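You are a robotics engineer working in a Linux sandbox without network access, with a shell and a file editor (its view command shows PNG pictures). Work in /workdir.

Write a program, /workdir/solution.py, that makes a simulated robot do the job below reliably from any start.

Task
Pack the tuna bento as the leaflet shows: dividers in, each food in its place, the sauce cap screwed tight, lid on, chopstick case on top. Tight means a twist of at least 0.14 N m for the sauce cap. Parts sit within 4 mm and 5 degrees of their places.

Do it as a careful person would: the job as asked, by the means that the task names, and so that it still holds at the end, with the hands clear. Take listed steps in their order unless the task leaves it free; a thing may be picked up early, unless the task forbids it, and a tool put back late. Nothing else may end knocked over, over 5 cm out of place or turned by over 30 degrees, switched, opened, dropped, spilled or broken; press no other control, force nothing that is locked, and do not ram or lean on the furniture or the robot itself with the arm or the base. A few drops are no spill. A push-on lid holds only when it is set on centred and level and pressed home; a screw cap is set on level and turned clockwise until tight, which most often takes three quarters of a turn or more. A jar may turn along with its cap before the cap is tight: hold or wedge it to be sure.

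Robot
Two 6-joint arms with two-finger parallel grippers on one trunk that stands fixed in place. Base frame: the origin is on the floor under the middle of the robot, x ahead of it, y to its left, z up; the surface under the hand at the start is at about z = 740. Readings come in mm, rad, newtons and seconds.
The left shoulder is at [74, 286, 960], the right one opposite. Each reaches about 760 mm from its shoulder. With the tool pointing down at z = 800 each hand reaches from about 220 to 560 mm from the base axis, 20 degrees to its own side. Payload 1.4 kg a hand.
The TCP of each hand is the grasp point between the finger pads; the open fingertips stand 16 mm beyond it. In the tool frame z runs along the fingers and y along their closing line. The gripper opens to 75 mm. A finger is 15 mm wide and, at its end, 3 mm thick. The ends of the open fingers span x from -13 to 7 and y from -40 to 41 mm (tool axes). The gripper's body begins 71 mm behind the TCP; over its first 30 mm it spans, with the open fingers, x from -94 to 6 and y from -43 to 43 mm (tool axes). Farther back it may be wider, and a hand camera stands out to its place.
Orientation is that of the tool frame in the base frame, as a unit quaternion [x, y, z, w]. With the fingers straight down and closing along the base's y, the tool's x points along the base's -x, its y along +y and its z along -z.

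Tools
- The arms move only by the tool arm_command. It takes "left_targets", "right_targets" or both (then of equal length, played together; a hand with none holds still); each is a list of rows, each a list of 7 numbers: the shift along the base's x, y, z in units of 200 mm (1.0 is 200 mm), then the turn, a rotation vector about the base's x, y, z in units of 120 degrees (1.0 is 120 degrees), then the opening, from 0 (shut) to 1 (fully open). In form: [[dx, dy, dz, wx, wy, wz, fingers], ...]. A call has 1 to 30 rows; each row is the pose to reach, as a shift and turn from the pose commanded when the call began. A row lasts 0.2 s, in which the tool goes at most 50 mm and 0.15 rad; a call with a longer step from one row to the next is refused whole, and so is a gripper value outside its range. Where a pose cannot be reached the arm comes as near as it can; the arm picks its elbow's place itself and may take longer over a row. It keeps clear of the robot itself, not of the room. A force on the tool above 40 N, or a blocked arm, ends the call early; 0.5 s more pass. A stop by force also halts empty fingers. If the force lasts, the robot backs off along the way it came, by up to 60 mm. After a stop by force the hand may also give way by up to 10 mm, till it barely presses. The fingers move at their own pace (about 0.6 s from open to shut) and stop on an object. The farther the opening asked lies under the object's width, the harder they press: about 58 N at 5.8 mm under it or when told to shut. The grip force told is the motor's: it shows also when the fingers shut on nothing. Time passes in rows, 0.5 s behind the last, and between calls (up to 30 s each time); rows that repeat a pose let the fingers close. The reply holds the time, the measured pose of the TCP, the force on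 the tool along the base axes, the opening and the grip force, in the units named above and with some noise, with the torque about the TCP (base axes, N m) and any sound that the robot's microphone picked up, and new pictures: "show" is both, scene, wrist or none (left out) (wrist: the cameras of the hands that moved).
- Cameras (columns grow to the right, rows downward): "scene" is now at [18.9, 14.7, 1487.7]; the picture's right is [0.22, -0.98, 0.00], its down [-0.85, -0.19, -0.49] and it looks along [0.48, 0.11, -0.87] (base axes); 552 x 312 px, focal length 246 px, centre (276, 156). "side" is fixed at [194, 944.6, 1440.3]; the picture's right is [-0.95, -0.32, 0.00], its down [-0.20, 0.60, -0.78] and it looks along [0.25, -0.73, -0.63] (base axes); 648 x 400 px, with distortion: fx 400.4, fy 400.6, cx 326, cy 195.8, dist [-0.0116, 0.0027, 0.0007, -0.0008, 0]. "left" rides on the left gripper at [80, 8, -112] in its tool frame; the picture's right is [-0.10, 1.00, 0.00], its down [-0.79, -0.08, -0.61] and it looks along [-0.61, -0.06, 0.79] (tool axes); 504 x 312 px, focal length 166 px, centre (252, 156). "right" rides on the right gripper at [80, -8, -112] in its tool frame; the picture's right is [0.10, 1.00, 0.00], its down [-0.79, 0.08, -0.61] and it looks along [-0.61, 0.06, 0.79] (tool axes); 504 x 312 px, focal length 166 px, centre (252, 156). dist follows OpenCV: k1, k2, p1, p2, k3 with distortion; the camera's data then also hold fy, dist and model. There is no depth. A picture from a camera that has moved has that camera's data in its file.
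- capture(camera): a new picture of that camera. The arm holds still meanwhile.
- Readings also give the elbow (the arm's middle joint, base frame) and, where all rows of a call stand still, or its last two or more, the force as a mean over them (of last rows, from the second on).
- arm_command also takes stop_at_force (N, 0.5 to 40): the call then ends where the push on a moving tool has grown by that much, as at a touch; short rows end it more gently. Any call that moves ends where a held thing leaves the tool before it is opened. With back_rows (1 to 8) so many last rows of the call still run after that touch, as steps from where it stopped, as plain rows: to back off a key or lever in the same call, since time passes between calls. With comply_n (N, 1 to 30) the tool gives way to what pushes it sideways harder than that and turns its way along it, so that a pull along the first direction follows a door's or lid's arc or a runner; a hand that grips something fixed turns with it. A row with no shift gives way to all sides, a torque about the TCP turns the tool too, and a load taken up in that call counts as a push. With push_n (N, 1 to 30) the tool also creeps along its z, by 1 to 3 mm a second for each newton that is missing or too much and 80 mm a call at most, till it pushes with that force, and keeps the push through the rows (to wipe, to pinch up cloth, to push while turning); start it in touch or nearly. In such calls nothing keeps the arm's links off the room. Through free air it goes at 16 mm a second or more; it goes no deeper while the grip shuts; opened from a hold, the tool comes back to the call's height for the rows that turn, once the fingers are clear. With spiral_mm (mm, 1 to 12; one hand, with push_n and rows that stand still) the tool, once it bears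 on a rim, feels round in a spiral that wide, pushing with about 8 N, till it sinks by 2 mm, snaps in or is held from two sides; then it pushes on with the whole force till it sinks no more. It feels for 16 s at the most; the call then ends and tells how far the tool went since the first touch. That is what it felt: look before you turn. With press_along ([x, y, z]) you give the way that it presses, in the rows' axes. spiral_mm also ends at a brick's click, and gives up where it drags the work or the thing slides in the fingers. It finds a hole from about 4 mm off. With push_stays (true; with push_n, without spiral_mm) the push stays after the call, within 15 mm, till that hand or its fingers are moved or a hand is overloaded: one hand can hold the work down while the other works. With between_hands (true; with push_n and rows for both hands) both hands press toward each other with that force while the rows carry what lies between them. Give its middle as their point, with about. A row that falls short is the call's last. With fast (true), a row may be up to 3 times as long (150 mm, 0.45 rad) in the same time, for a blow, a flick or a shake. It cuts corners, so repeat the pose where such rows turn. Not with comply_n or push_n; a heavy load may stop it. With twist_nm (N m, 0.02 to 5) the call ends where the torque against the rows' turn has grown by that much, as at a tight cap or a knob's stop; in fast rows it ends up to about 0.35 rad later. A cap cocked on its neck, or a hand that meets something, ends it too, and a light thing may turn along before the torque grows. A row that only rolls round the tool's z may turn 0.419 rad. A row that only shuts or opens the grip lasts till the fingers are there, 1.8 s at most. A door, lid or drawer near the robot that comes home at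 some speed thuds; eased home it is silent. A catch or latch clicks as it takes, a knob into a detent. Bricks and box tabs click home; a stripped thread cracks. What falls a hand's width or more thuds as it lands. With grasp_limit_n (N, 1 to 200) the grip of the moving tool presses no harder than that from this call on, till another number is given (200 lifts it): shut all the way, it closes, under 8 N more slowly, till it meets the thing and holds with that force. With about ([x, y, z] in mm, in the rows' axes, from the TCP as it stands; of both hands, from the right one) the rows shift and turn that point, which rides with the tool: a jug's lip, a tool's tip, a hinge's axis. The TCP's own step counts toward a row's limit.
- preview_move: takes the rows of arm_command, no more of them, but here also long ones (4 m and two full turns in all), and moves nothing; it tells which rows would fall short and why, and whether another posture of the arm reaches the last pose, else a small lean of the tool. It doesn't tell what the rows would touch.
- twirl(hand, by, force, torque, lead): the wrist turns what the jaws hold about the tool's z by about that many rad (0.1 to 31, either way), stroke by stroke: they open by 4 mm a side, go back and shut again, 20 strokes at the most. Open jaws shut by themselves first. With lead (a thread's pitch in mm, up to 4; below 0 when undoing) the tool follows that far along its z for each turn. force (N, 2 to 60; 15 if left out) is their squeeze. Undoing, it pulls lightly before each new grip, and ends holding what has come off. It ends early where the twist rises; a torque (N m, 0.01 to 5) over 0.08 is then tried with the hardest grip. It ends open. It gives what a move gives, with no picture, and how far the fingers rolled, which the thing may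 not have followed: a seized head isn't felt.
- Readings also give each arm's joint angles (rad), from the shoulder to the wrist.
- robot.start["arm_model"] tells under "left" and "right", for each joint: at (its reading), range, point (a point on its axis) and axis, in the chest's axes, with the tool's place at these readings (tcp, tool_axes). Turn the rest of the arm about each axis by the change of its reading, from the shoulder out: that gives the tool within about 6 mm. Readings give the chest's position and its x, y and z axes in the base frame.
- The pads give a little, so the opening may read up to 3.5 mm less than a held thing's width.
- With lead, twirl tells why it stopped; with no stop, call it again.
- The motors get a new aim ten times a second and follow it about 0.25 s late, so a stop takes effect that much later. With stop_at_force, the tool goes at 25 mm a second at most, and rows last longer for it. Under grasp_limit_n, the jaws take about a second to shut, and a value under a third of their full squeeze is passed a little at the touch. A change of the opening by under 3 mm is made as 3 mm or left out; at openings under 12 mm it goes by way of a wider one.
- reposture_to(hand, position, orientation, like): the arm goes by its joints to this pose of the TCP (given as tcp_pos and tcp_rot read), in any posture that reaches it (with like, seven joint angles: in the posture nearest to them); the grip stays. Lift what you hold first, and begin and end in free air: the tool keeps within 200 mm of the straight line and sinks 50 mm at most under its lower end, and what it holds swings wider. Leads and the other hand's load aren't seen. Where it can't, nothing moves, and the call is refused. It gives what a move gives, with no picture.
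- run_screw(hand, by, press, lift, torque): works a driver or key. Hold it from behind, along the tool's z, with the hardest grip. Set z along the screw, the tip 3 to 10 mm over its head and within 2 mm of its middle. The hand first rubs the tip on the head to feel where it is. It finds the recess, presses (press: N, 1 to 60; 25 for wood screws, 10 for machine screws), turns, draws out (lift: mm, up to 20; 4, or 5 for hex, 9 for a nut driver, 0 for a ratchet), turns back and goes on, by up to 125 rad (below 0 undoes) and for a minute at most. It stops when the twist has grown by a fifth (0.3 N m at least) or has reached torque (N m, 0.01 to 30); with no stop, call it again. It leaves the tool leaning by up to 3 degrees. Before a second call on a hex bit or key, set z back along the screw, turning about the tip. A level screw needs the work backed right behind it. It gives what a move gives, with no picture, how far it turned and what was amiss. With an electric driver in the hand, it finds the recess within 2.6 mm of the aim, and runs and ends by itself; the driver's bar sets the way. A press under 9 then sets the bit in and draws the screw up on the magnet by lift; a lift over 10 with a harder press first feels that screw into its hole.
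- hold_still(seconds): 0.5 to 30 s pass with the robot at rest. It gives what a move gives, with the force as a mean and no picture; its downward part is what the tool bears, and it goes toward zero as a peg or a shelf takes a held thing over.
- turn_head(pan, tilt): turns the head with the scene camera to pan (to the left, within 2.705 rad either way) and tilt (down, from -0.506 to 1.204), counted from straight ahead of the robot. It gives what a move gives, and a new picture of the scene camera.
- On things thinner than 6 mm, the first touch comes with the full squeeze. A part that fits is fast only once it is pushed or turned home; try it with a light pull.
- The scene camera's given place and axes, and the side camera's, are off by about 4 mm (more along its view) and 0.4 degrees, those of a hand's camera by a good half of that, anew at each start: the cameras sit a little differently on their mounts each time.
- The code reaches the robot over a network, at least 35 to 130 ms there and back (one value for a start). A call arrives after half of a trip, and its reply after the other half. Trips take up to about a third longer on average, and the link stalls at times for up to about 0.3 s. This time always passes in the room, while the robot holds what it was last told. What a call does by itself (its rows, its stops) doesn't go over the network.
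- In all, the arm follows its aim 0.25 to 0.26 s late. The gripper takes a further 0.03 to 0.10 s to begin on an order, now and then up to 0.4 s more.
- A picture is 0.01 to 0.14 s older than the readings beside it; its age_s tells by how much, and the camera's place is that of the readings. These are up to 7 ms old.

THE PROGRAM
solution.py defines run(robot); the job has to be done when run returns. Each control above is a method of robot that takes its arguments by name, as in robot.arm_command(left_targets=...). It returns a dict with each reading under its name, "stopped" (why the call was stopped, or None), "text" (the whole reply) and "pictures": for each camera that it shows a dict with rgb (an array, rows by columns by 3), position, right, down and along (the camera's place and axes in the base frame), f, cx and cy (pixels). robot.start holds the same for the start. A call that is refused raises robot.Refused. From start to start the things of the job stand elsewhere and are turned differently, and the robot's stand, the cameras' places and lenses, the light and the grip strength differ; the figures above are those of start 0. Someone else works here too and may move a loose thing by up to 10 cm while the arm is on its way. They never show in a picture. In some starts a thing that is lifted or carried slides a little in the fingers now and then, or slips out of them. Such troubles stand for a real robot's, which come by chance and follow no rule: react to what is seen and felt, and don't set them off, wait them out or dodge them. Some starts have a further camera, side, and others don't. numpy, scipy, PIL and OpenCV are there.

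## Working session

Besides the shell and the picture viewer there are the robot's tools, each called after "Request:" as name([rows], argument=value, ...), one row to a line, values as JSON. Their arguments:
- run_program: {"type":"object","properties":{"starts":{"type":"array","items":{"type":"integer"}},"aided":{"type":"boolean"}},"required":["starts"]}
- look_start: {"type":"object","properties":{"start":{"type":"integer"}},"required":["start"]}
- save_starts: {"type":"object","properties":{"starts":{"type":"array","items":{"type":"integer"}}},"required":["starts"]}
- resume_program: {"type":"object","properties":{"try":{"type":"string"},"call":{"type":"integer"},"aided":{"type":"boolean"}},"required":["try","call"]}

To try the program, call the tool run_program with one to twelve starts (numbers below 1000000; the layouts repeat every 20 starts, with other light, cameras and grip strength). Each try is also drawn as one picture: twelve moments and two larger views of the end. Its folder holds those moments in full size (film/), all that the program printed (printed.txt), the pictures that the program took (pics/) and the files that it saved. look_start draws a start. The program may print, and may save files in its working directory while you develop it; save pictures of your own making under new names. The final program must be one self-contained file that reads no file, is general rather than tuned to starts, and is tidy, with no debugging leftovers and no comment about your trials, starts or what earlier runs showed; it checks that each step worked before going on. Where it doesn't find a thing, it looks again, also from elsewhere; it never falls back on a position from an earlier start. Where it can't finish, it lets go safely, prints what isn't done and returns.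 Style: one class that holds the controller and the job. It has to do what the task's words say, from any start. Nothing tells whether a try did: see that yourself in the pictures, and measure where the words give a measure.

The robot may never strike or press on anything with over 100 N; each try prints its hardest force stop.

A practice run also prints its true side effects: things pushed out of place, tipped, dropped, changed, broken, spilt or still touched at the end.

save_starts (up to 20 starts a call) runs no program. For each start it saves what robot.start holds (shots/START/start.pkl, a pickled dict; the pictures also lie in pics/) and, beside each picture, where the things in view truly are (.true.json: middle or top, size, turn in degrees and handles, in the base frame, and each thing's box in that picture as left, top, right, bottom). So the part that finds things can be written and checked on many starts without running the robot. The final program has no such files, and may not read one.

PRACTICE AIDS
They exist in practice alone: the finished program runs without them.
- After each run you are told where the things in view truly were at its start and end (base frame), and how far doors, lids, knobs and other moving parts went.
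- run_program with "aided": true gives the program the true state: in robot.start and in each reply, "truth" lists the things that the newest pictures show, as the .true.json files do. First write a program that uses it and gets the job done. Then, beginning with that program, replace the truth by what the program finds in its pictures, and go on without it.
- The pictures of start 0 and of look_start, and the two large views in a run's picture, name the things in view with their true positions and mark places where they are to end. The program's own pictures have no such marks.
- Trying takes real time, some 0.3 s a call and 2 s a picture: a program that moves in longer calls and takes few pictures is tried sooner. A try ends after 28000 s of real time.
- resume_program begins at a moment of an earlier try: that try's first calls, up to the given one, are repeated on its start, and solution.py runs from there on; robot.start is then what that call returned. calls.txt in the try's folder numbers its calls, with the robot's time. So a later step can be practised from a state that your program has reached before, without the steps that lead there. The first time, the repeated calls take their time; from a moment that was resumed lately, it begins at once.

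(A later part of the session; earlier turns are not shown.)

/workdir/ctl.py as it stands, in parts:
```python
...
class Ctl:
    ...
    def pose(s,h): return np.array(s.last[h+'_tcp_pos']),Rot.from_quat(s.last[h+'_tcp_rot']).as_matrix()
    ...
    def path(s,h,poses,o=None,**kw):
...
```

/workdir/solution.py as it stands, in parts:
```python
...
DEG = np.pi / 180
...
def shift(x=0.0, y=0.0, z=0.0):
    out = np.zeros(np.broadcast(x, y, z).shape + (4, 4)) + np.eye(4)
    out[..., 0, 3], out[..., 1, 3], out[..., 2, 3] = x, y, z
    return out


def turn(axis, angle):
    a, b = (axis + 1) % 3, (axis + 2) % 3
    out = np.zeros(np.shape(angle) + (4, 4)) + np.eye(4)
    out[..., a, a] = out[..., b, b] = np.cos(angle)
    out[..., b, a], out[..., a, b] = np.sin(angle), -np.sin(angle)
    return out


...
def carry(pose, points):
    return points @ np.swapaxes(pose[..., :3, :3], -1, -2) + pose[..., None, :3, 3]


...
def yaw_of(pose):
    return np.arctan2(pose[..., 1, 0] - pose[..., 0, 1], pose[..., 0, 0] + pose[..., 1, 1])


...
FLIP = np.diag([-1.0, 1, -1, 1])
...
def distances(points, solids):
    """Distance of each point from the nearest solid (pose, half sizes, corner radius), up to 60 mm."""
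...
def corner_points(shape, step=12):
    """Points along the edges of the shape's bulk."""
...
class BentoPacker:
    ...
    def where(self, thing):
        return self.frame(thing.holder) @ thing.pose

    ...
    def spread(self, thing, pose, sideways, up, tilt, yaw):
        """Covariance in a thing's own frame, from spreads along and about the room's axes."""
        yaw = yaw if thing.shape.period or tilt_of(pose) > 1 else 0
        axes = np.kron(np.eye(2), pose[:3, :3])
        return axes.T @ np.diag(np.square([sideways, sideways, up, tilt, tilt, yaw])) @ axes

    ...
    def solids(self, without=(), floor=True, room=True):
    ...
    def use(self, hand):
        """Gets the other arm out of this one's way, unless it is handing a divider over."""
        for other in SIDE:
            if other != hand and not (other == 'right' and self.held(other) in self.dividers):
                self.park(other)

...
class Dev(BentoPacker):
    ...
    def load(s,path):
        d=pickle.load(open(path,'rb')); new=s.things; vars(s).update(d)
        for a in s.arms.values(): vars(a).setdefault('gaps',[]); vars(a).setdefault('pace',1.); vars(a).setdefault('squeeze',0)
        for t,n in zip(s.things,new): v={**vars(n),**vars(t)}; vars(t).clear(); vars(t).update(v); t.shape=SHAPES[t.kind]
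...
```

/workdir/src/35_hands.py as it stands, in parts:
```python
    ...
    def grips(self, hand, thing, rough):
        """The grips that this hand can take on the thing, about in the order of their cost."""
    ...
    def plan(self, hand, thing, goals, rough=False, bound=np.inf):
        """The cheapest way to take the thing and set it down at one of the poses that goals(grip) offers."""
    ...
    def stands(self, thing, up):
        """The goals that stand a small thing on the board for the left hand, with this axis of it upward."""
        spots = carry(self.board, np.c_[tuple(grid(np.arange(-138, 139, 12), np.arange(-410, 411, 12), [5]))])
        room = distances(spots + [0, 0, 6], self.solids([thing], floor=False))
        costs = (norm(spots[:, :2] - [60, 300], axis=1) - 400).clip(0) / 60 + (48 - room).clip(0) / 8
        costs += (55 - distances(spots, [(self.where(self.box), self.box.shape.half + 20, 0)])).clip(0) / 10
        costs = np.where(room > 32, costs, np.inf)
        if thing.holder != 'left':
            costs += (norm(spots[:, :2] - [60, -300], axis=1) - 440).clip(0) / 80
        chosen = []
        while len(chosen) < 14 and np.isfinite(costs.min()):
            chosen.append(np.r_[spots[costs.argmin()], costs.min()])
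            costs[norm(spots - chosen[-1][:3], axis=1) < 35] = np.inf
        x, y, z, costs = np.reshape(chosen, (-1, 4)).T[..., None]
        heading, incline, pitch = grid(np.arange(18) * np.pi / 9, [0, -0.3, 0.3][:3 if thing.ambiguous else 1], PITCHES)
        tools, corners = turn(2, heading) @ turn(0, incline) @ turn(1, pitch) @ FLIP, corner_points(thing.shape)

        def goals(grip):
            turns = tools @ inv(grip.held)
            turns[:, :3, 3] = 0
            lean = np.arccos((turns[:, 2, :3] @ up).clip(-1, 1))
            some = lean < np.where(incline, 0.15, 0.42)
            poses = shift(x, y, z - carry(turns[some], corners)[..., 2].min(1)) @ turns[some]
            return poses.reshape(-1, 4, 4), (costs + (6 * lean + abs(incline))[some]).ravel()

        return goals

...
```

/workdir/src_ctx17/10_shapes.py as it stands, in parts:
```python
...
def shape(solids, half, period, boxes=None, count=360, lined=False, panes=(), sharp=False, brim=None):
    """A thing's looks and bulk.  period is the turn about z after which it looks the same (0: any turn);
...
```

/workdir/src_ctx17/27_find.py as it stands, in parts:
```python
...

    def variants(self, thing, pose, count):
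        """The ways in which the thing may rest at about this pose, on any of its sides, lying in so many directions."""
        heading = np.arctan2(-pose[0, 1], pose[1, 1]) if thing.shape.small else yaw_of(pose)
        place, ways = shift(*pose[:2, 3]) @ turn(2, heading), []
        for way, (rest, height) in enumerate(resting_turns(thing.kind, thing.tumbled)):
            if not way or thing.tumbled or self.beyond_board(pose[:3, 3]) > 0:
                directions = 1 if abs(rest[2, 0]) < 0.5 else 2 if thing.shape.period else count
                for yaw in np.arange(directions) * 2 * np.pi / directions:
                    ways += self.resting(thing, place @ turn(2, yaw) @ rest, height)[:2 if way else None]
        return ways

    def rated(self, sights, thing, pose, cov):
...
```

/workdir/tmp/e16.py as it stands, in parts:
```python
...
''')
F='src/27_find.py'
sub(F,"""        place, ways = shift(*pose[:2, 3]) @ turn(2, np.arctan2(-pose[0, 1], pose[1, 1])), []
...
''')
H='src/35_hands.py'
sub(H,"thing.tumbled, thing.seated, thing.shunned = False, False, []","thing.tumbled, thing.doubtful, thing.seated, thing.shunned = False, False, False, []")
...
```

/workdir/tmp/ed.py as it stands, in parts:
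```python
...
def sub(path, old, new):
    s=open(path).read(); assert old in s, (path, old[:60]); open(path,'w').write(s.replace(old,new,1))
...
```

View /workdir/tmp/a.png

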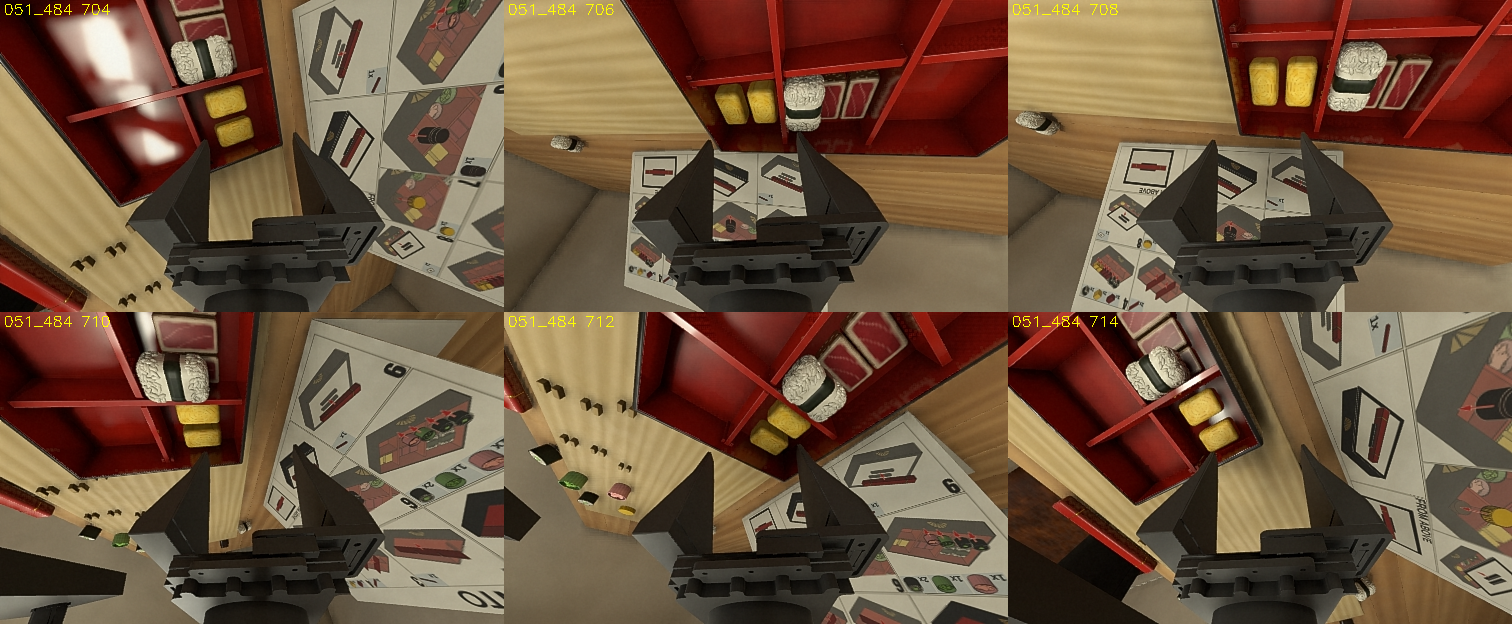

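```bash
cd /workdir; cat > tmp/e1.py <<'E'
from ed import *
sub('src/35_hands.py','''        tools, corners = turn(2, heading) @ turn(0, incline) @ turn(1, pitch) @ FLIP, corner_points(thing.shape)
''','''        tools, corners = turn(2, heading) @ turn(0, incline) @ turn(1, pitch) @ FLIP, corner_points(thing.shape)
        costs = costs + abs(incline) + (thing.tries > 1) * self.rng.uniform(0, 3, (len(costs), len(tools)))
''')
sub('src/35_hands.py',"(costs + (6 * lean + abs(incline))[some]).ravel()","(costs + 6 * lean)[:, some].ravel()")
sub('src/35_hands.py','''        """The goals that stand a small thing on the board for the left hand, with this axis of it upward."""''',
'''        """The goals that stand a small thing on the board for the left hand, with this axis of it upward.
        Chance has a say once such a move has been of no use."""''')
sub('src/27_find.py','''    def variants(self, thing, pose, count):''','''    def perches(self, thing, pose, height):
        """The ways in which a dropped thing may lie or lean on top of the others that are at this place."""
        points, ways = carry(pose, corner_points(thing.shape)), []
        tops = [(middle[2, 3] + abs(middle[2, :3]) @ half) for middle, half, corner in self.solids([thing], room=False)
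                if distances(points * [1, 1, 0] + [0, 0, middle[2, 3]], [(middle, half, corner)]).min() < 2]
        for top in np.unique(np.round(tops))[:2 * thing.tumbled]:
            for sunk, up, tilt in ((0, 1.5, 0.03), (4, 3, 0.2)):
                perched = shift(z=top + height - sunk - pose[2, 3]) @ pose
                ways.append((perched, self.spread(thing, perched, 6, up, tilt, min(0.2, 5 / thing.shape.half.max()))))
        return ways

    def variants(self, thing, pose, count):''')
sub('src/27_find.py','''[:2 if way else None]
''','''[:2 if way else None]
                    ways += self.perches(thing, place @ turn(2, yaw) @ rest, height) if thing.tumbled else []
''')
sub('src/27_find.py',"[:2 * thing.tumbled]","[:2]")
E
cd tmp && python e1.py; cd ..; ./build.sh exp/j1.py; cat > tmp/h3.py <<'E'
import sys,pickle,os; sys.path.insert(0,'/workdir'); os.chdir('/workdir/tmp/mock')
from solution import *
s=BentoPacker(SimpleNamespace(start=pickle.load(open('/workdir/shots/0/start.pkl','rb')))); Dev.load(s,'/workdir/runs/051_start484/omelette.state')
th=[t for t in s.things if t.kind=='rice ball'][0]
B=s.where(s.box); print('box',B[:3,3],yaw_of(B)/DEG)
for xyz in ((487,252,790),(492,249,788.4),(491.4,249,792.8),(494,252,790)):
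    th.pose=shift(*xyz)@turn(2,89*DEG); th.ambiguous=True; print((inv(B)@th.pose)[:3,3])
    for rough in (False,True): print(rough,[(round(g.cost,1),round(g.width),round(g.opening)) for g in islice(s.grips('left',th,rough),5)])
    for rough in (False,True):
        w=s.plan('left',th,s.stands(th,np.eye(3)[2]),rough,22); print(None if w is None else (round(w.cost,1),round(w.grip.cost,1),w.grip.width,w.goal[:2,3].round()))
E
python tmp/h3.py; python tmp/d2.py 051_497:rolls:929:pot:944,946:420,-67 051_484:omelette:624:rice:708,710:485,250 051_484:omelette:624:rice:712,714:490,250; sed -n 1,60p src/10_shapes.py | cut -c1-200 | grep -n "def \|boxes\|panes" 
```

```text
box [461.4 273.3 777.4] 89.5959319553253
[-21.1 -25.7  12.6]
False []
True []
None
None
[-24.1 -30.7  11. ]
False []
True []
None
None
[-24.1 -30.1  15.4]
False []
True []
None
None
[-21.1 -32.7  12.6]
False []
True [(np.float64(2.5), 31, 51), (np.float64(2.5), 31, 51), (np.float64(2.5), 31, 51), (np.float64(2.5), 31, 51), (np.float64(2.5), 31, 51)]
None
(np.float64(3.2), np.float64(2.5), np.float64(31.0), array([350.,  16.]))
051_497:rolls:929:pot:944,946:420,-67 merit 0.26 [444. -77. 781.] yaw -2 tilt 22 top [-0.3 -0.1  0.9] [0.0, 0.22, 0.15, 0.21, 0.12, 0.1, 0.0, 0.16, 0.12, 0.11, 0.15, 0.13, 0.0, 0.13, 0.26, 0.12, 0.12, 0.12, 0.0, 0.0, 0.12, 0.24, 0.11, 0.0, 0.17, 0.13, 0.25, 0.11, 0.13, 0.25, 0.1, 0.12, 0.21, 0.12, 0.13, 0.13, 0.12, 0.15, 0.13, 0.12, 0.15, 0.11, 0.19, 0.15, 0.26, 0.15, 0.09, 0.09, 0.18, 0.1, 0.1, 0.06, 0.17, 0.09, 0.19, 0.08, 0.18, 0.08, 0.09, 0.17, 0.18, 0.0, 0.14, 0.07, 0.09, 0.13, 0.17, 0.18, 0.13, 0.18, 0.19, 0.21, 0.16, 0.18, 0.17, 0.16, 0.08, 0.07, 0.08, 0.09, 0.08, 0.07, 0.1, 0.2, 0.1] 9s
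051_484:omelette:624:rice:708,710:485,250 merit 0.22 [492. 253. 791.] yaw -77 tilt 1 top [0. 0. 1.] [0.0, 0.13, 0.1, 0.11, 0.09, 0.09, 0.22, 0.0] 1s
051_484:omelette:624:rice:712,714:490,250 merit 0.00 [0. 0. 0.] yaw 0 tilt 0 top [0. 0. 1.] [0] 1s
29:def solid(rings, place=np.eye(4), traced=None, posts=slice(None)):
55:def block(x, y, r, z, material, place=np.eye(4), bevel=0.0):
```

```bash
cd /workdir; cat exp/j1.py; cat exp/d3.py; (python mock.py 4 > tmp/m4.txt 2>&1 &) ; python mock.py 6 > tmp/m6.txt 2>&1; sleep 15; tail -3 tmp/m4.txt tmp/m6.txt | cut -c1-200; grep -c setback tmp/m4.txt tmp/m6.txt
```

```text
def experiment(s):
    s.quiet=True; go(s,*resume(s))
def dropping(s,victim,r):
    "lets the thing go once, on the way to the box"
    old=s.withdraw; state={'n':0}
    def withdraw(hand,distance=HOVER):
        th=s.held(hand); old(hand,distance)
        if th is not None and not state['n'] and victim(th):
            state['n']=1; w=s.arms[hand].width; d=shift(r.uniform(0,35),r.uniform(-40,40),r.uniform(-20,25))
            s.slide(hand,d@s.tool(hand)@turn(0,r.choice([-1,1])*r.uniform(.1,.3)),rest=0); s.say('DROP',th.kind,d[:3,3])
            hold=s.arms[hand].hold; s.arms[hand].hold=0
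            s.follow(hand,s.joints_for(hand,straight(s.tool(hand),backed(s.tool(hand),25),8)),w+9); s.fingers(hand,0); s.arms[hand].hold=hold
            s.say('TRUE',[(t['centre'],t['yaw'],t['tilt']) for t in s.truth(th.kind)]); s.check_hold(hand)
    s.withdraw=withdraw
def experiment(s):
    import os
    n=int(os.getcwd().split('start')[-1]); s.quiet=True
    if n>=480: return timed(s,n)
    go(s,'survey','box')
    k=n//20%3; r=np.random.default_rng(n); seen=[]
    def victim(th):
        if th in s.dividers and th not in seen: seen.append(th)
        return len(seen)==k+1 and th is seen[-1]
    dropping(s,victim,r)
    def save(name): w=s.withdraw; del s.withdraw,s.save; s.save(name); s.withdraw=w; s.save=save
    s.save=save
    go(s,'dividers')

def timed(s,n):
    global VICTIM
    r=np.random.default_rng(n); seen=[]
    def VICTIM(s,h,th):
        if th.number not in seen and len(seen)<5 and r.random()<.17:
            seen.append(th.number); return h,s.robot.t+(r.uniform(.7,1.6) if r.random()<.45 else r.uniform(3,8)),th.kind
    go(s,*resume(s))
tmp/m4.txt:0
tmp/m6.txt:0tail: option used in invalid context -- 3
```

Request:
run_program(starts=[600,601,602,603,604,605,606,611,616,617,618,607], aided=false)

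```text
start 600: the program ran to its end; ended at 2050 s after 1163 calls; force stops 0; side effects: bento egg1 broken; picture: runs/052_start600/film.png
truly, at the start (base frame, mm): bento box middle [547.0, 22.0, 775.0], turned -180.0 degrees; long divider middle [393.0, 70.0, 767.0], turned -90.0 degrees; bento lid middle [427.0, 489.0, 761.0], turned -2.0 degrees; short divider middle [355.0, 70.0, 767.0], turned -90.0 degrees; short divider middle [317.0, 70.0, 767.0], turned -90.0 degrees; rice ball middle [645.0, -111.0, 754.0], turned 19.0 degrees; omelette slice middle [560.0, -255.0, 761.0], turned -90.0 degrees; cucumber roll middle [280.0, -327.0, 758.0], turned -169.0 degrees; rice ball middle [650.0, -187.0, 755.0], turned 32.0 degrees; omelette slice middle [502.0, -339.0, 761.0], turned 98.0 degrees; cucumber roll middle [364.0, -145.0, 762.0], turned 75.0 degrees; seared tuna slice middle [410.0, -252.0, 758.0], turned -47.0 degrees; seared tuna slice middle [480.0, -215.0, 758.0], turned -90.0 degrees; seared tuna slice middle [560.0, -315.0, 758.0], turned -20.0 degrees; bean cup middle [575.0, -388.0, 757.0], turned -12.0 degrees; ginger cup middle [327.0, -72.0, 763.0], turned -1.0 degrees
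truly, at the end (base frame, mm): bento box middle [480.0, 355.0, 777.0], turned -91.0 degrees; long divider middle [481.0, 354.0, 777.0], turned -91.0 degrees; bento lid middle [481.0, 354.0, 810.0], turned 89.0 degrees; short divider middle [482.0, 395.0, 777.0], turned -1.0 degrees; short divider middle [480.0, 314.0, 777.0], turned 0.0 degrees; rice ball middle [524.0, 451.0, 774.0], turned 88.0 degrees; omelette slice middle [523.0, 291.0, 771.0], turned -91.0 degrees; cucumber roll middle [438.0, 418.0, 772.0], turned -55.0 degrees; rice ball middle [524.0, 416.0, 774.0], turned -92.0 degrees; omelette slice middle [521.0, 256.0, 771.0], turned 89.0 degrees; cucumber roll middle [439.0, 455.0, 772.0], turned 164.0 degrees; seared tuna slice middle [522.0, 378.0, 768.0], turned 89.0 degrees; seared tuna slice middle [522.0, 327.0, 768.0], turned -90.0 degrees; seared tuna slice middle [523.0, 354.0, 768.0], turned 89.0 degrees; bean cup middle [439.0, 374.0, 773.0], turned -7.0 degrees; ginger cup middle [437.0, 336.0, 773.0], turned 12.0 degrees
[1163] t=2050 done case  real 2463 cpu 108

start 601: the program ran to its end; ended at 1987 s after 1156 calls; force stops 0; side effects: none; picture: runs/052_start601/film.png
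truly, at the start (base frame, mm): bento box middle [482.0, 255.0, 777.0], turned 80.0 degrees; long divider middle [343.0, 170.0, 767.0], turned -90.0 degrees; bento lid middle [364.0, 567.0, 761.0], turned -178.0 degrees; short divider middle [305.0, 170.0, 767.0], turned -90.0 degrees; short divider middle [267.0, 170.0, 767.0], turned -90.0 degrees; rice ball middle [608.0, -26.0, 754.0], turned 62.0 degrees; omelette slice middle [510.0, -155.0, 761.0], turned -90.0 degrees; cucumber roll middle [329.0, -116.0, 762.0], turned -41.0 degrees; rice ball middle [589.0, -168.0, 754.0], turned 172.0 degrees; omelette slice middle [396.0, -182.0, 761.0], turned -70.0 degrees; cucumber roll middle [460.0, -284.0, 757.0], turned 36.0 degrees; seared tuna slice middle [306.0, -287.0, 753.0], turned 54.0 degrees; seared tuna slice middle [430.0, -115.0, 758.0], turned -90.0 degrees; seared tuna slice middle [456.0, -175.0, 758.0], turned -3.0 degrees; bean cup middle [322.0, -199.0, 763.0], turned -81.0 degrees; ginger cup middle [280.0, -23.0, 763.0], turned -59.0 degrees
truly, at the end (base frame, mm): bento box middle [457.0, 308.0, 777.0], turned 91.0 degrees; long divider middle [457.0, 308.0, 777.0], turned -89.0 degrees; bento lid middle [456.0, 308.0, 810.0], turned -90.0 degrees; short divider middle [457.0, 348.0, 777.0], turned 0.0 degrees; short divider middle [458.0, 268.0, 777.0], turned 1.0 degrees; rice ball middle [415.0, 211.0, 774.0], turned 90.0 degrees; omelette slice middle [413.0, 405.0, 771.0], turned 91.0 degrees; cucumber roll middle [500.0, 211.0, 772.0], turned 55.0 degrees; rice ball middle [415.0, 246.0, 774.0], turned -89.0 degrees; omelette slice middle [414.0, 371.0, 771.0], turned -88.0 degrees; cucumber roll middle [500.0, 246.0, 772.0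], turned 106.0 degrees; seared tuna slice middle [414.0, 332.0, 768.0], turned 91.0 degrees; seared tuna slice middle [414.0, 284.0, 768.0], turned -89.0 degrees; seared tuna slice middle [415.0, 308.0, 768.0], turned -89.0 degrees; bean cup middle [499.0, 291.0, 773.0], turned -79.0 degrees; ginger cup middle [500.0, 327.0, 773.0], turned 168.0 degrees
[1156] t=1987 done case  real 2355 cpu 111

start 602: the program ran to its end; ended at 2024 s after 1128 calls; force stops 0; side effects: none; picture: runs/052_start602/film.png
truly, at the start (base frame, mm): bento box middle [511.0, 63.0, 775.0], turned 166.0 degrees; long divider middle [343.0, 20.0, 767.0], turned -90.0 degrees; bento lid middle [440.0, 440.0, 761.0], turned 128.0 degrees; short divider middle [305.0, 20.0, 767.0], turned -90.0 degrees; short divider middle [267.0, 20.0, 767.0], turned -90.0 degrees; rice ball middle [586.0, -246.0, 754.0], turned -179.0 degrees; omelette slice middle [506.0, -267.0, 761.0], turned -69.0 degrees; cucumber roll middle [288.0, -438.0, 756.0], turned 46.0 degrees; rice ball middle [502.0, -103.0, 764.0], turned -106.0 degrees; omelette slice middle [540.0, -323.0, 761.0], turned -22.0 degrees; cucumber roll middle [419.0, -438.0, 756.0], turned -163.0 degrees; seared tuna slice middle [252.0, -195.0, 758.0], turned 42.0 degrees; seared tuna slice middle [388.0, -266.0, 758.0], turned 99.0 degrees; seared tuna slice middle [415.0, -386.0, 758.0], turned 88.0 degrees; bean cup middle [275.0, -375.0, 763.0], turned -39.0 degrees; ginger cup middle [352.0, -336.0, 763.0], turned -116.0 degrees
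truly, at the end (base frame, mm): bento box middle [459.0, 302.0, 777.0], turned -90.0 degrees; long divider middle [459.0, 302.0, 777.0], turned 90.0 degrees; bento lid middle [459.0, 301.0, 810.0], turned -90.0 degrees; short divider middle [459.0, 262.0, 777.0], turned -1.0 degrees; short divider middle [459.0, 342.0, 777.0], turned 0.0 degrees; rice ball middle [501.0, 362.0, 774.0], turned 90.0 degrees; omelette slice middle [501.0, 238.0, 771.0], turned -90.0 degrees; cucumber roll middle [416.0, 400.0, 772.0], turned 46.0 degrees; rice ball middle [501.0, 402.0, 774.0], turned 91.0 degrees; omelette slice middle [500.0, 205.0, 771.0], turned 90.0 degrees; cucumber roll middle [417.0, 363.0, 772.0], turned 174.0 degrees; seared tuna slice middle [501.0, 327.0, 768.0], turned 90.0 degrees; seared tuna slice middle [501.0, 277.0, 768.0], turned -90.0 degrees; seared tuna slice middle [502.0, 302.0, 768.0], turned -90.0 degrees; bean cup middle [416.0, 320.0, 773.0], turned -84.0 degrees; ginger cup middle [415.0, 282.0, 773.0], turned -105.0 degrees
[1128] t=2024 done case  real 2414 cpu 109

start 603: the program ran to its end; ended at 2013 s after 1152 calls; force stops 0; side effects: none; picture: runs/052_start603/film.png
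truly, at the start (base frame, mm): bento box middle [562.0, 216.0, 777.0], turned -90.0 degrees; long divider middle [435.0, 217.0, 767.0], turned -90.0 degrees; bento lid middle [524.0, 598.0, 761.0], turned 168.0 degrees; short divider middle [397.0, 218.0, 767.0], turned -90.0 degrees; short divider middle [359.0, 218.0, 767.0], turned -90.0 degrees; rice ball middle [689.0, -12.0, 755.0], turned -10.0 degrees; omelette slice middle [615.0, -102.0, 761.0], turned -64.0 degrees; cucumber roll middle [338.0, -105.0, 762.0], turned -167.0 degrees; rice ball middle [636.0, -213.0, 764.0], turned 129.0 degrees; omelette slice middle [560.0, -201.0, 761.0], turned 59.0 degrees; cucumber roll middle [447.0, -34.0, 762.0], turned 105.0 degrees; seared tuna slice middle [399.0, -112.0, 758.0], turned -176.0 degrees; seared tuna slice middle [519.0, -68.0, 758.0], turned -90.0 degrees; seared tuna slice middle [504.0, -127.0, 758.0], turned 145.0 degrees; bean cup middle [360.0, 77.0, 763.0], turned -26.0 degrees; ginger cup middle [390.0, -193.0, 763.0], turned 129.0 degrees
truly, at the end (base frame, mm): bento box middle [480.0, 498.0, 777.0], turned -61.0 degrees; long divider middle [480.0, 498.0, 777.0], turned -61.0 degrees; bento lid middle [481.0, 497.0, 810.0], turned -61.0 degrees; short divider middle [460.0, 533.0, 777.0], turned 29.0 degrees; short divider middle [500.0, 463.0, 777.0], turned 29.0 degrees; rice ball middle [471.0, 603.0, 774.0], turned 120.0 degrees; omelette slice middle [548.0, 465.0, 771.0], turned -60.0 degrees; cucumber roll middle [395.0, 561.0, 772.0], turned -106.0 degrees; rice ball middle [486.0, 574.0, 774.0], turned -60.0 degrees; omelette slice middle [565.0, 434.0, 771.0], turned 119.0 degrees; cucumber roll middle [412.0, 530.0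, 772.0], turned 150.0 degrees; seared tuna slice middle [505.0, 539.0, 768.0], turned -60.0 degrees; seared tuna slice middle [529.0, 497.0, 768.0], turned 119.0 degrees; seared tuna slice middle [517.0, 519.0, 768.0], turned -60.0 degrees; bean cup middle [433.0, 494.0, 773.0], turned 50.0 degrees; ginger cup middle [452.0, 463.0, 773.0], turned 131.0 degrees
[1152] t=2013 done case  real 2543 cpu 116

start 604: the program ran to its end; ended at 2157 s after 1251 calls; force stops 1, the hardest at 40 N; side effects: none; picture: runs/052_start604/film.png
truly, at the start (base frame, mm): bento box middle [470.0, 20.0, 777.0], turned -90.0 degrees; long divider middle [343.0, 20.0, 767.0], turned -90.0 degrees; bento lid middle [344.0, 408.0, 761.0], turned 9.0 degrees; short divider middle [305.0, 20.0, 767.0], turned -90.0 degrees; short divider middle [267.0, 20.0, 767.0], turned -90.0 degrees; rice ball middle [601.0, -179.0, 754.0], turned 128.0 degrees; omelette slice middle [410.0, -382.0, 761.0], turned -42.0 degrees; cucumber roll middle [224.0, -105.0, 757.0], turned -155.0 degrees; rice ball middle [589.0, -266.0, 760.0], turned 82.0 degrees; omelette slice middle [541.0, -374.0, 761.0], turned 114.0 degrees; cucumber roll middle [271.0, -264.0, 762.0], turned 25.0 degrees; seared tuna slice middle [292.0, -363.0, 758.0], turned 40.0 degrees; seared tuna slice middle [430.0, -265.0, 758.0], turned -90.0 degrees; seared tuna slice middle [514.0, -289.0, 758.0], turned 47.0 degrees; bean cup middle [258.0, -167.0, 763.0], turned 153.0 degrees; ginger cup middle [340.0, -152.0, 763.0], turned 27.0 degrees
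truly, at the end (base frame, mm): bento box middle [458.0, 274.0, 777.0], turned -90.0 degrees; long divider middle [458.0, 274.0, 777.0], turned -90.0 degrees; bento lid middle [458.0, 273.0, 810.0], turned -90.0 degrees; short divider middle [459.0, 314.0, 777.0], turned 0.0 degrees; short divider middle [459.0, 234.0, 777.0], turned 0.0 degrees; rice ball middle [502.0, 370.0, 774.0], turned 90.0 degrees; omelette slice middle [501.0, 210.0, 771.0], turned -90.0 degrees; cucumber roll middle [416.0, 372.0, 772.0], turned 105.0 degrees; rice ball middle [501.0, 336.0, 774.0], turned -90.0 degrees; omelette slice middle [500.0, 176.0, 771.0], turned -90.0 degrees; cucumber roll middle [415.0, 337.0, 772.0], turned -6.0 degrees; seared tuna slice middle [501.0, 298.0, 768.0], turned 90.0 degrees; seared tuna slice middle [500.0, 251.0, 768.0], turned 90.0 degrees; seared tuna slice middle [500.0, 274.0, 768.0], turned -90.0 degrees; bean cup middle [415.0, 293.0, 773.0], turned 167.0 degrees; ginger cup middle [416.0, 256.0, 773.0], turned 43.0 degrees
[1251] t=2157 done case  real 2523 cpu 148

start 605: the program ran to its end; ended at 2080 s after 1292 calls; force stops 0; side effects: none; picture: runs/052_start605/film.png
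truly, at the start (base frame, mm): bento box middle [636.0, 55.0, 775.0], turned -81.0 degrees; long divider middle [443.0, 70.0, 767.0], turned -90.0 degrees; bento lid middle [483.0, 439.0, 761.0], turned 9.0 degrees; short divider middle [405.0, 70.0, 767.0], turned -90.0 degrees; short divider middle [367.0, 70.0, 767.0], turned -90.0 degrees; rice ball middle [610.0, -161.0, 764.0], turned 117.0 degrees; omelette slice middle [637.0, -243.0, 761.0], turned -17.0 degrees; cucumber roll middle [367.0, -297.0, 762.0], turned 114.0 degrees; rice ball middle [687.0, -306.0, 760.0], turned 68.0 degrees; omelette slice middle [610.0, -315.0, 761.0], turned -90.0 degrees; cucumber roll middle [645.0, -381.0, 758.0], turned 115.0 degrees; seared tuna slice middle [373.0, -55.0, 758.0], turned -73.0 degrees; seared tuna slice middle [530.0, -215.0, 758.0], turned -90.0 degrees; seared tuna slice middle [531.0, -306.0, 758.0], turned -148.0 degrees; bean cup middle [487.0, -108.0, 763.0], turned -155.0 degrees; ginger cup middle [437.0, -385.0, 758.0], turned 140.0 degrees
truly, at the end (base frame, mm): bento box middle [494.0, 356.0, 777.0], turned -91.0 degrees; long divider middle [494.0, 356.0, 777.0], turned -91.0 degrees; bento lid middle [493.0, 357.0, 810.0], turned 89.0 degrees; short divider middle [494.0, 397.0, 777.0], turned -1.0 degrees; short divider middle [494.0, 316.0, 777.0], turned 0.0 degrees; rice ball middle [537.0, 454.0, 774.0], turned 91.0 degrees; omelette slice middle [535.0, 290.0, 771.0], turned -90.0 degrees; rice ball middle [537.0, 419.0, 774.0], turned 90.0 degrees; omelette slice middle [536.0, 259.0, 771.0], turned 89.0 degrees; cucumber roll middle [451.0, 420.0, 772.0], turned -50.0 degrees; seared tuna slice middle [536.0, 380.0,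 768.0], turned -90.0 degrees; seared tuna slice middle [536.0, 333.0, 768.0], turned 89.0 degrees; seared tuna slice middle [537.0, 357.0, 768.0], turned 89.0 degrees; bean cup middle [451.0, 375.0, 773.0], turned 112.0 degrees; ginger cup middle [450.0, 337.0, 773.0], turned 48.0 degrees; sauce pot middle [450.0, 277.0, 775.0], turned -167.0 degrees
[1292] t=2080 done case  real 2474 cpu 128

start 606: the program ran to its end; ended at 1267 s after 760 calls; force stops 0; side effects: none; picture: runs/052_start606/film.png
truly, at the start (base frame, mm): bento box middle [565.0, 139.0, 777.0], turned -91.0 degrees; long divider middle [438.0, 140.0, 767.0], turned -91.0 degrees; bento lid middle [603.0, 518.0, 761.0], turned 32.0 degrees; short divider middle [400.0, 140.0, 767.0], turned -91.0 degrees; short divider middle [362.0, 141.0, 767.0], turned -91.0 degrees; rice ball middle [677.0, -285.0, 760.0], turned -68.0 degrees; omelette slice middle [496.0, -279.0, 761.0], turned -54.0 degrees; cucumber roll middle [488.0, -116.0, 762.0], turned -118.0 degrees; rice ball middle [694.0, 53.0, 754.0], turned 68.0 degrees; omelette slice middle [603.0, -273.0, 761.0], turned 148.0 degrees; cucumber roll middle [309.0, -259.0, 755.0], turned 85.0 degrees; seared tuna slice middle [501.0, -53.0, 758.0], turned -125.0 degrees; seared tuna slice middle [614.0, -195.0, 758.0], turned 66.0 degrees; seared tuna slice middle [546.0, -171.0, 758.0], turned -4.0 degrees; bean cup middle [358.0, -192.0, 763.0], turned -67.0 degrees; ginger cup middle [400.0, -262.0, 763.0], turned -169.0 degrees
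truly, at the end (base frame, mm): bento box middle [467.0, 425.0, 777.0], turned -75.0 degrees; long divider middle [467.0, 425.0, 777.0], turned -75.0 degrees; bento lid middle [416.0, 719.0, 751.0], turned 90.0 degrees; short divider middle [457.0, 464.0, 777.0], turned 15.0 degrees; short divider middle [478.0, 387.0, 777.0], turned 15.0 degrees; rice ball middle [678.0, -285.0, 760.0], turned -69.0 degrees; omelette slice middle [525.0, 377.0, 771.0], turned -75.0 degrees; cucumber roll middle [488.0, -116.0, 762.0], turned -118.0 degrees; rice ball middle [677.0, 60.0, 761.0], turned 97.0 degrees; omelette slice middle [532.0, 342.0, 771.0], turned 105.0 degrees; cucumber roll middle [309.0, -259.0, 755.0], turned 85.0 degrees; seared tuna slice middle [501.0, 458.0, 768.0], turned 104.0 degrees; seared tuna slice middle [507.0, 436.0, 768.0], turned -75.0 degrees; seared tuna slice middle [514.0, 412.0, 768.0], turned -75.0 degrees; bean cup middle [358.0, -192.0, 763.0], turned -67.0 degrees; ginger cup middle [400.0, -262.0, 763.0], turned -169.0 degrees
[760] t=1267 done omelette KeyError: 'too many setbacks' real 1560 cpu 114

start 611: the program ran to its end; ended at 2113 s after 1244 calls; force stops 0; side effects: none; picture: runs/052_start611/film.png
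truly, at the start (base frame, mm): bento box middle [568.0, 113.0, 775.0], turned 92.0 degrees; long divider middle [393.0, 120.0, 767.0], turned -90.0 degrees; bento lid middle [480.0, 498.0, 761.0], turned -75.0 degrees; short divider middle [355.0, 120.0, 767.0], turned -90.0 degrees; short divider middle [317.0, 120.0, 767.0], turned -90.0 degrees; rice ball middle [560.0, -75.0, 764.0], turned -90.0 degrees; omelette slice middle [557.0, -168.0, 761.0], turned 162.0 degrees; cucumber roll middle [338.0, -261.0, 762.0], turned -6.0 degrees; rice ball middle [657.0, -124.0, 755.0], turned 20.0 degrees; omelette slice middle [560.0, -265.0, 761.0], turned -90.0 degrees; cucumber roll middle [345.0, -126.0, 762.0], turned 2.0 degrees; seared tuna slice middle [333.0, -64.0, 758.0], turned 95.0 degrees; seared tuna slice middle [480.0, -165.0, 758.0], turned -90.0 degrees; seared tuna slice middle [503.0, -233.0, 758.0], turned 159.0 degrees; bean cup middle [484.0, -95.0, 763.0], turned -132.0 degrees; ginger cup middle [424.0, -218.0, 763.0], turned 95.0 degrees
truly, at the end (base frame, mm): bento box middle [481.0, 404.0, 777.0], turned 105.0 degrees; long divider middle [481.0, 404.0, 777.0], turned -75.0 degrees; bento lid middle [480.0, 405.0, 810.0], turned -75.0 degrees; short divider middle [471.0, 444.0, 777.0], turned 14.0 degrees; short divider middle [492.0, 366.0, 777.0], turned 15.0 degrees; rice ball middle [465.0, 298.0, 774.0], turned 105.0 degrees; omelette slice middle [422.0, 455.0, 771.0], turned 105.0 degrees; cucumber roll middle [538.0, 357.0, 772.0], turned 11.0 degrees; rice ball middle [457.0, 334.0, 774.0], turned -75.0 degrees; omelette slice middle [413.0, 487.0, 771.0], turned -75.0 degrees; cucumber roll middle [548.0, 322.0, 772.0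], turned 64.0 degrees; seared tuna slice middle [446.0, 369.0, 768.0], turned -74.0 degrees; seared tuna slice middle [433.0, 416.0, 768.0], turned -75.0 degrees; seared tuna slice middle [441.0, 394.0, 768.0], turned 105.0 degrees; bean cup middle [528.0, 399.0, 773.0], turned -159.0 degrees; ginger cup middle [518.0, 434.0, 773.0], turned 125.0 degrees
[1244] t=2112 done case  real 2496 cpu 125

start 616: the program ran to its end; ended at 1941 s after 1099 calls; force stops 0; side effects: none; picture: runs/052_start616/film.png
truly, at the start (base frame, mm): bento box middle [520.0, 48.0, 777.0], turned -112.0 degrees; long divider middle [343.0, 20.0, 767.0], turned -90.0 degrees; bento lid middle [396.0, 412.0, 761.0], turned -96.0 degrees; short divider middle [305.0, 20.0, 767.0], turned -90.0 degrees; short divider middle [267.0, 20.0, 767.0], turned -90.0 degrees; rice ball middle [562.0, -166.0, 764.0], turned -125.0 degrees; omelette slice middle [480.0, -277.0, 761.0], turned 84.0 degrees; cucumber roll middle [442.0, -201.0, 762.0], turned -15.0 degrees; rice ball middle [589.0, -358.0, 760.0], turned -62.0 degrees; omelette slice middle [510.0, -365.0, 761.0], turned -90.0 degrees; cucumber roll middle [258.0, -274.0, 762.0], turned -25.0 degrees; seared tuna slice middle [228.0, -378.0, 751.0], turned -179.0 degrees; seared tuna slice middle [421.0, -321.0, 758.0], turned -69.0 degrees; seared tuna slice middle [405.0, -375.0, 758.0], turned -65.0 degrees; bean cup middle [225.0, -215.0, 758.0], turned 17.0 degrees; ginger cup middle [346.0, -155.0, 763.0], turned 117.0 degrees
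truly, at the end (base frame, mm): bento box middle [456.0, 287.0, 777.0], turned -90.0 degrees; long divider middle [456.0, 287.0, 777.0], turned -90.0 degrees; bento lid middle [456.0, 286.0, 810.0], turned 90.0 degrees; short divider middle [456.0, 327.0, 777.0], turned 0.0 degrees; short divider middle [456.0, 247.0, 777.0], turned 0.0 degrees; rice ball middle [498.0, 386.0, 774.0], turned -90.0 degrees; omelette slice middle [498.0, 224.0, 771.0], turned 90.0 degrees; cucumber roll middle [414.0, 348.0, 772.0], turned 0.0 degrees; rice ball middle [497.0, 349.0, 774.0], turned 90.0 degrees; omelette slice middle [499.0, 190.0, 771.0], turned 90.0 degrees; cucumber roll middle [413.0, 384.0, 772.0], turned -74.0 degrees; seared tuna slice middle [499.0, 312.0, 768.0], turned -90.0 degrees; seared tuna slice middle [498.0, 262.0, 768.0], turned 90.0 degrees; seared tuna slice middle [499.0, 286.0, 768.0], turned 90.0 degrees; bean cup middle [413.0, 305.0, 773.0], turned -155.0 degrees; ginger cup middle [413.0, 269.0, 773.0], turned 86.0 degrees
[1099] t=1940 done case  real 2267 cpu 164

start 617: the program ran to its end; ended at 1953 s after 1111 calls; force stops 0; side effects: none; picture: runs/052_start617/film.png
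truly, at the start (base frame, mm): bento box middle [566.0, 81.0, 777.0], turned -90.0 degrees; long divider middle [439.0, 81.0, 767.0], turned -90.0 degrees; bento lid middle [506.0, 452.0, 761.0], turned 178.0 degrees; short divider middle [401.0, 81.0, 767.0], turned -90.0 degrees; short divider middle [363.0, 81.0, 767.0], turned -90.0 degrees; rice ball middle [689.0, -221.0, 759.0], turned -92.0 degrees; omelette slice middle [551.0, -248.0, 761.0], turned -99.0 degrees; cucumber roll middle [337.0, -143.0, 762.0], turned 6.0 degrees; rice ball middle [700.0, -76.0, 754.0], turned 15.0 degrees; omelette slice middle [628.0, -291.0, 761.0], turned 112.0 degrees; cucumber roll middle [369.0, -334.0, 762.0], turned 0.0 degrees; seared tuna slice middle [342.0, -36.0, 758.0], turned 52.0 degrees; seared tuna slice middle [621.0, -227.0, 758.0], turned -69.0 degrees; seared tuna slice middle [532.0, -301.0, 758.0], turned 39.0 degrees; bean cup middle [470.0, -160.0, 763.0], turned 10.0 degrees; ginger cup middle [540.0, -358.0, 763.0], turned 2.0 degrees
truly, at the end (base frame, mm): bento box middle [466.0, 377.0, 777.0], turned -75.0 degrees; long divider middle [466.0, 377.0, 777.0], turned -75.0 degrees; bento lid middle [467.0, 376.0, 810.0], turned -75.0 degrees; short divider middle [457.0, 416.0, 777.0], turned 14.0 degrees; short divider middle [477.0, 338.0, 777.0], turned 15.0 degrees; rice ball middle [490.0, 448.0, 774.0], turned 105.0 degrees; omelette slice middle [524.0, 328.0, 771.0], turned -76.0 degrees; cucumber roll middle [401.0, 460.0, 772.0], turned 95.0 degrees; rice ball middle [482.0, 483.0, 774.0], turned 103.0 degrees; omelette slice middle [533.0, 295.0, 771.0], turned -75.0 degrees; cucumber roll middle [409.0, 425.0, 772.0], turned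 -60.0 degrees; seared tuna slice middle [502.0, 410.0, 768.0], turned -75.0 degrees; seared tuna slice middle [508.0, 389.0, 768.0], turned 105.0 degrees; seared tuna slice middle [514.0, 364.0, 768.0], turned -75.0 degrees; bean cup middle [420.0, 384.0, 773.0], turned 55.0 degrees; ginger cup middle [430.0, 348.0, 773.0], turned -47.0 degrees
[1111] t=1952 done case  real 2380 cpu 115

start 618: the program ran to its end; ended at 1681 s after 999 calls; force stops 0; side effects: none; picture: runs/052_start618/film.png
truly, at the start (base frame, mm): bento box middle [520.0, 170.0, 777.0], turned -90.0 degrees; long divider middle [393.0, 170.0, 767.0], turned -90.0 degrees; bento lid middle [409.0, 579.0, 761.0], turned 156.0 degrees; short divider middle [355.0, 170.0, 767.0], turned -90.0 degrees; short divider middle [317.0, 170.0, 767.0], turned -90.0 degrees; rice ball middle [573.0, 2.0, 764.0], turned -81.0 degrees; omelette slice middle [546.0, -183.0, 761.0], turned -102.0 degrees; cucumber roll middle [272.0, -12.0, 756.0], turned 95.0 degrees; rice ball middle [655.0, -200.0, 754.0], turned -99.0 degrees; omelette slice middle [553.0, -252.0, 761.0], turned -62.0 degrees; cucumber roll middle [339.0, -28.0, 762.0], turned -96.0 degrees; seared tuna slice middle [306.0, -221.0, 758.0], turned -98.0 degrees; seared tuna slice middle [481.0, -244.0, 758.0], turned -53.0 degrees; seared tuna slice middle [480.0, -175.0, 758.0], turned -90.0 degrees; bean cup middle [389.0, -222.0, 763.0], turned -98.0 degrees; ginger cup middle [484.0, -82.0, 763.0], turned 134.0 degrees
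truly, at the end (base frame, mm): bento box middle [509.0, 302.0, 777.0], turned -90.0 degrees; long divider middle [509.0, 303.0, 777.0], turned -90.0 degrees; bento lid middle [510.0, 301.0, 810.0], turned -90.0 degrees; short divider middle [509.0, 343.0, 777.0], turned 0.0 degrees; short divider middle [510.0, 262.0, 777.0], turned 0.0 degrees; rice ball middle [552.0, 400.0, 774.0], turned -90.0 degrees; omelette slice middle [552.0, 239.0, 771.0], turned 90.0 degrees; cucumber roll middle [468.0, 399.0, 772.0], turned 7.0 degrees; rice ball middle [551.0, 363.0, 774.0], turned 90.0 degrees; omelette slice middle [552.0, 205.0, 771.0], turned 90.0 degrees; cucumber roll middle [466.0, 364.0, 772.0], turned -80.0 degrees; seared tuna slice middle [553.0, 324.0, 768.0], turned 91.0 degrees; seared tuna slice middle [552.0, 302.0, 768.0], turned -90.0 degrees; seared tuna slice middle [552.0, 276.0, 768.0], turned -90.0 degrees; bean cup middle [466.0, 322.0, 773.0], turned -157.0 degrees; ginger cup middle [467.0, 286.0, 773.0], turned 75.0 degrees
[999] t=1681 done case  real 2135 cpu 91

start 607: the program ran to its end; ended at 769 s after 285 calls; force stops 0; side effects: none; picture: runs/052_start607/film.png
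truly, at the start (base frame, mm): bento box middle [541.0, 205.0, 777.0], turned 71.0 degrees; long divider middle [386.0, 221.0, 767.0], turned -89.0 degrees; bento lid middle [442.0, 655.0, 761.0], turned -97.0 degrees; short divider middle [348.0, 221.0, 767.0], turned -89.0 degrees; short divider middle [310.0, 220.0, 767.0], turned -89.0 degrees; rice ball middle [538.0, -6.0, 764.0], turned 19.0 degrees; omelette slice middle [490.0, -179.0, 761.0], turned -167.0 degrees; cucumber roll middle [328.0, -101.0, 762.0], turned 112.0 degrees; rice ball middle [644.0, 12.0, 755.0], turned -162.0 degrees; omelette slice middle [440.0, -184.0, 761.0], turned 24.0 degrees; cucumber roll middle [294.0, -26.0, 762.0], turned 102.0 degrees; seared tuna slice middle [401.0, -62.0, 758.0], turned -88.0 degrees; seared tuna slice middle [469.0, -58.0, 758.0], turned -69.0 degrees; seared tuna slice middle [478.0, -122.0, 758.0], turned -89.0 degrees; bean cup middle [596.0, -231.0, 758.0], turned -122.0 degrees; ginger cup middle [373.0, -214.0, 763.0], turned 157.0 degrees
truly, at the end (base frame, mm): bento box middle [541.0, 205.0, 777.0], turned 71.0 degrees; long divider middle [386.0, 221.0, 767.0], turned -89.0 degrees; bento lid middle [442.0, 655.0, 761.0], turned -97.0 degrees; short divider middle [348.0, 221.0, 767.0], turned -89.0 degrees; short divider middle [310.0, 220.0, 767.0], turned -89.0 degrees; rice ball middle [538.0, -6.0, 764.0], turned 19.0 degrees; omelette slice middle [490.0, -179.0, 761.0], turned -167.0 degrees; cucumber roll middle [328.0, -101.0, 762.0], turned 112.0 degrees; rice ball middle [644.0, 12.0, 755.0], turned -162.0 degrees; omelette slice middle [440.0, -184.0, 761.0], turned 24.0 degrees; cucumber roll middle [294.0, -26.0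, 762.0], turned 102.0 degrees; seared tuna slice middle [401.0, -62.0, 758.0], turned -88.0 degrees; seared tuna slice middle [469.0, -58.0, 758.0], turned -69.0 degrees; seared tuna slice middle [478.0, -122.0, 758.0], turned -89.0 degrees; bean cup middle [596.0, -231.0, 758.0], turned -122.0 degrees; ginger cup middle [373.0, -214.0, 763.0], turned 157.0 degrees
[285] t=769 done survey KeyError: 'too many sweeps' real 779 cpu 77
```

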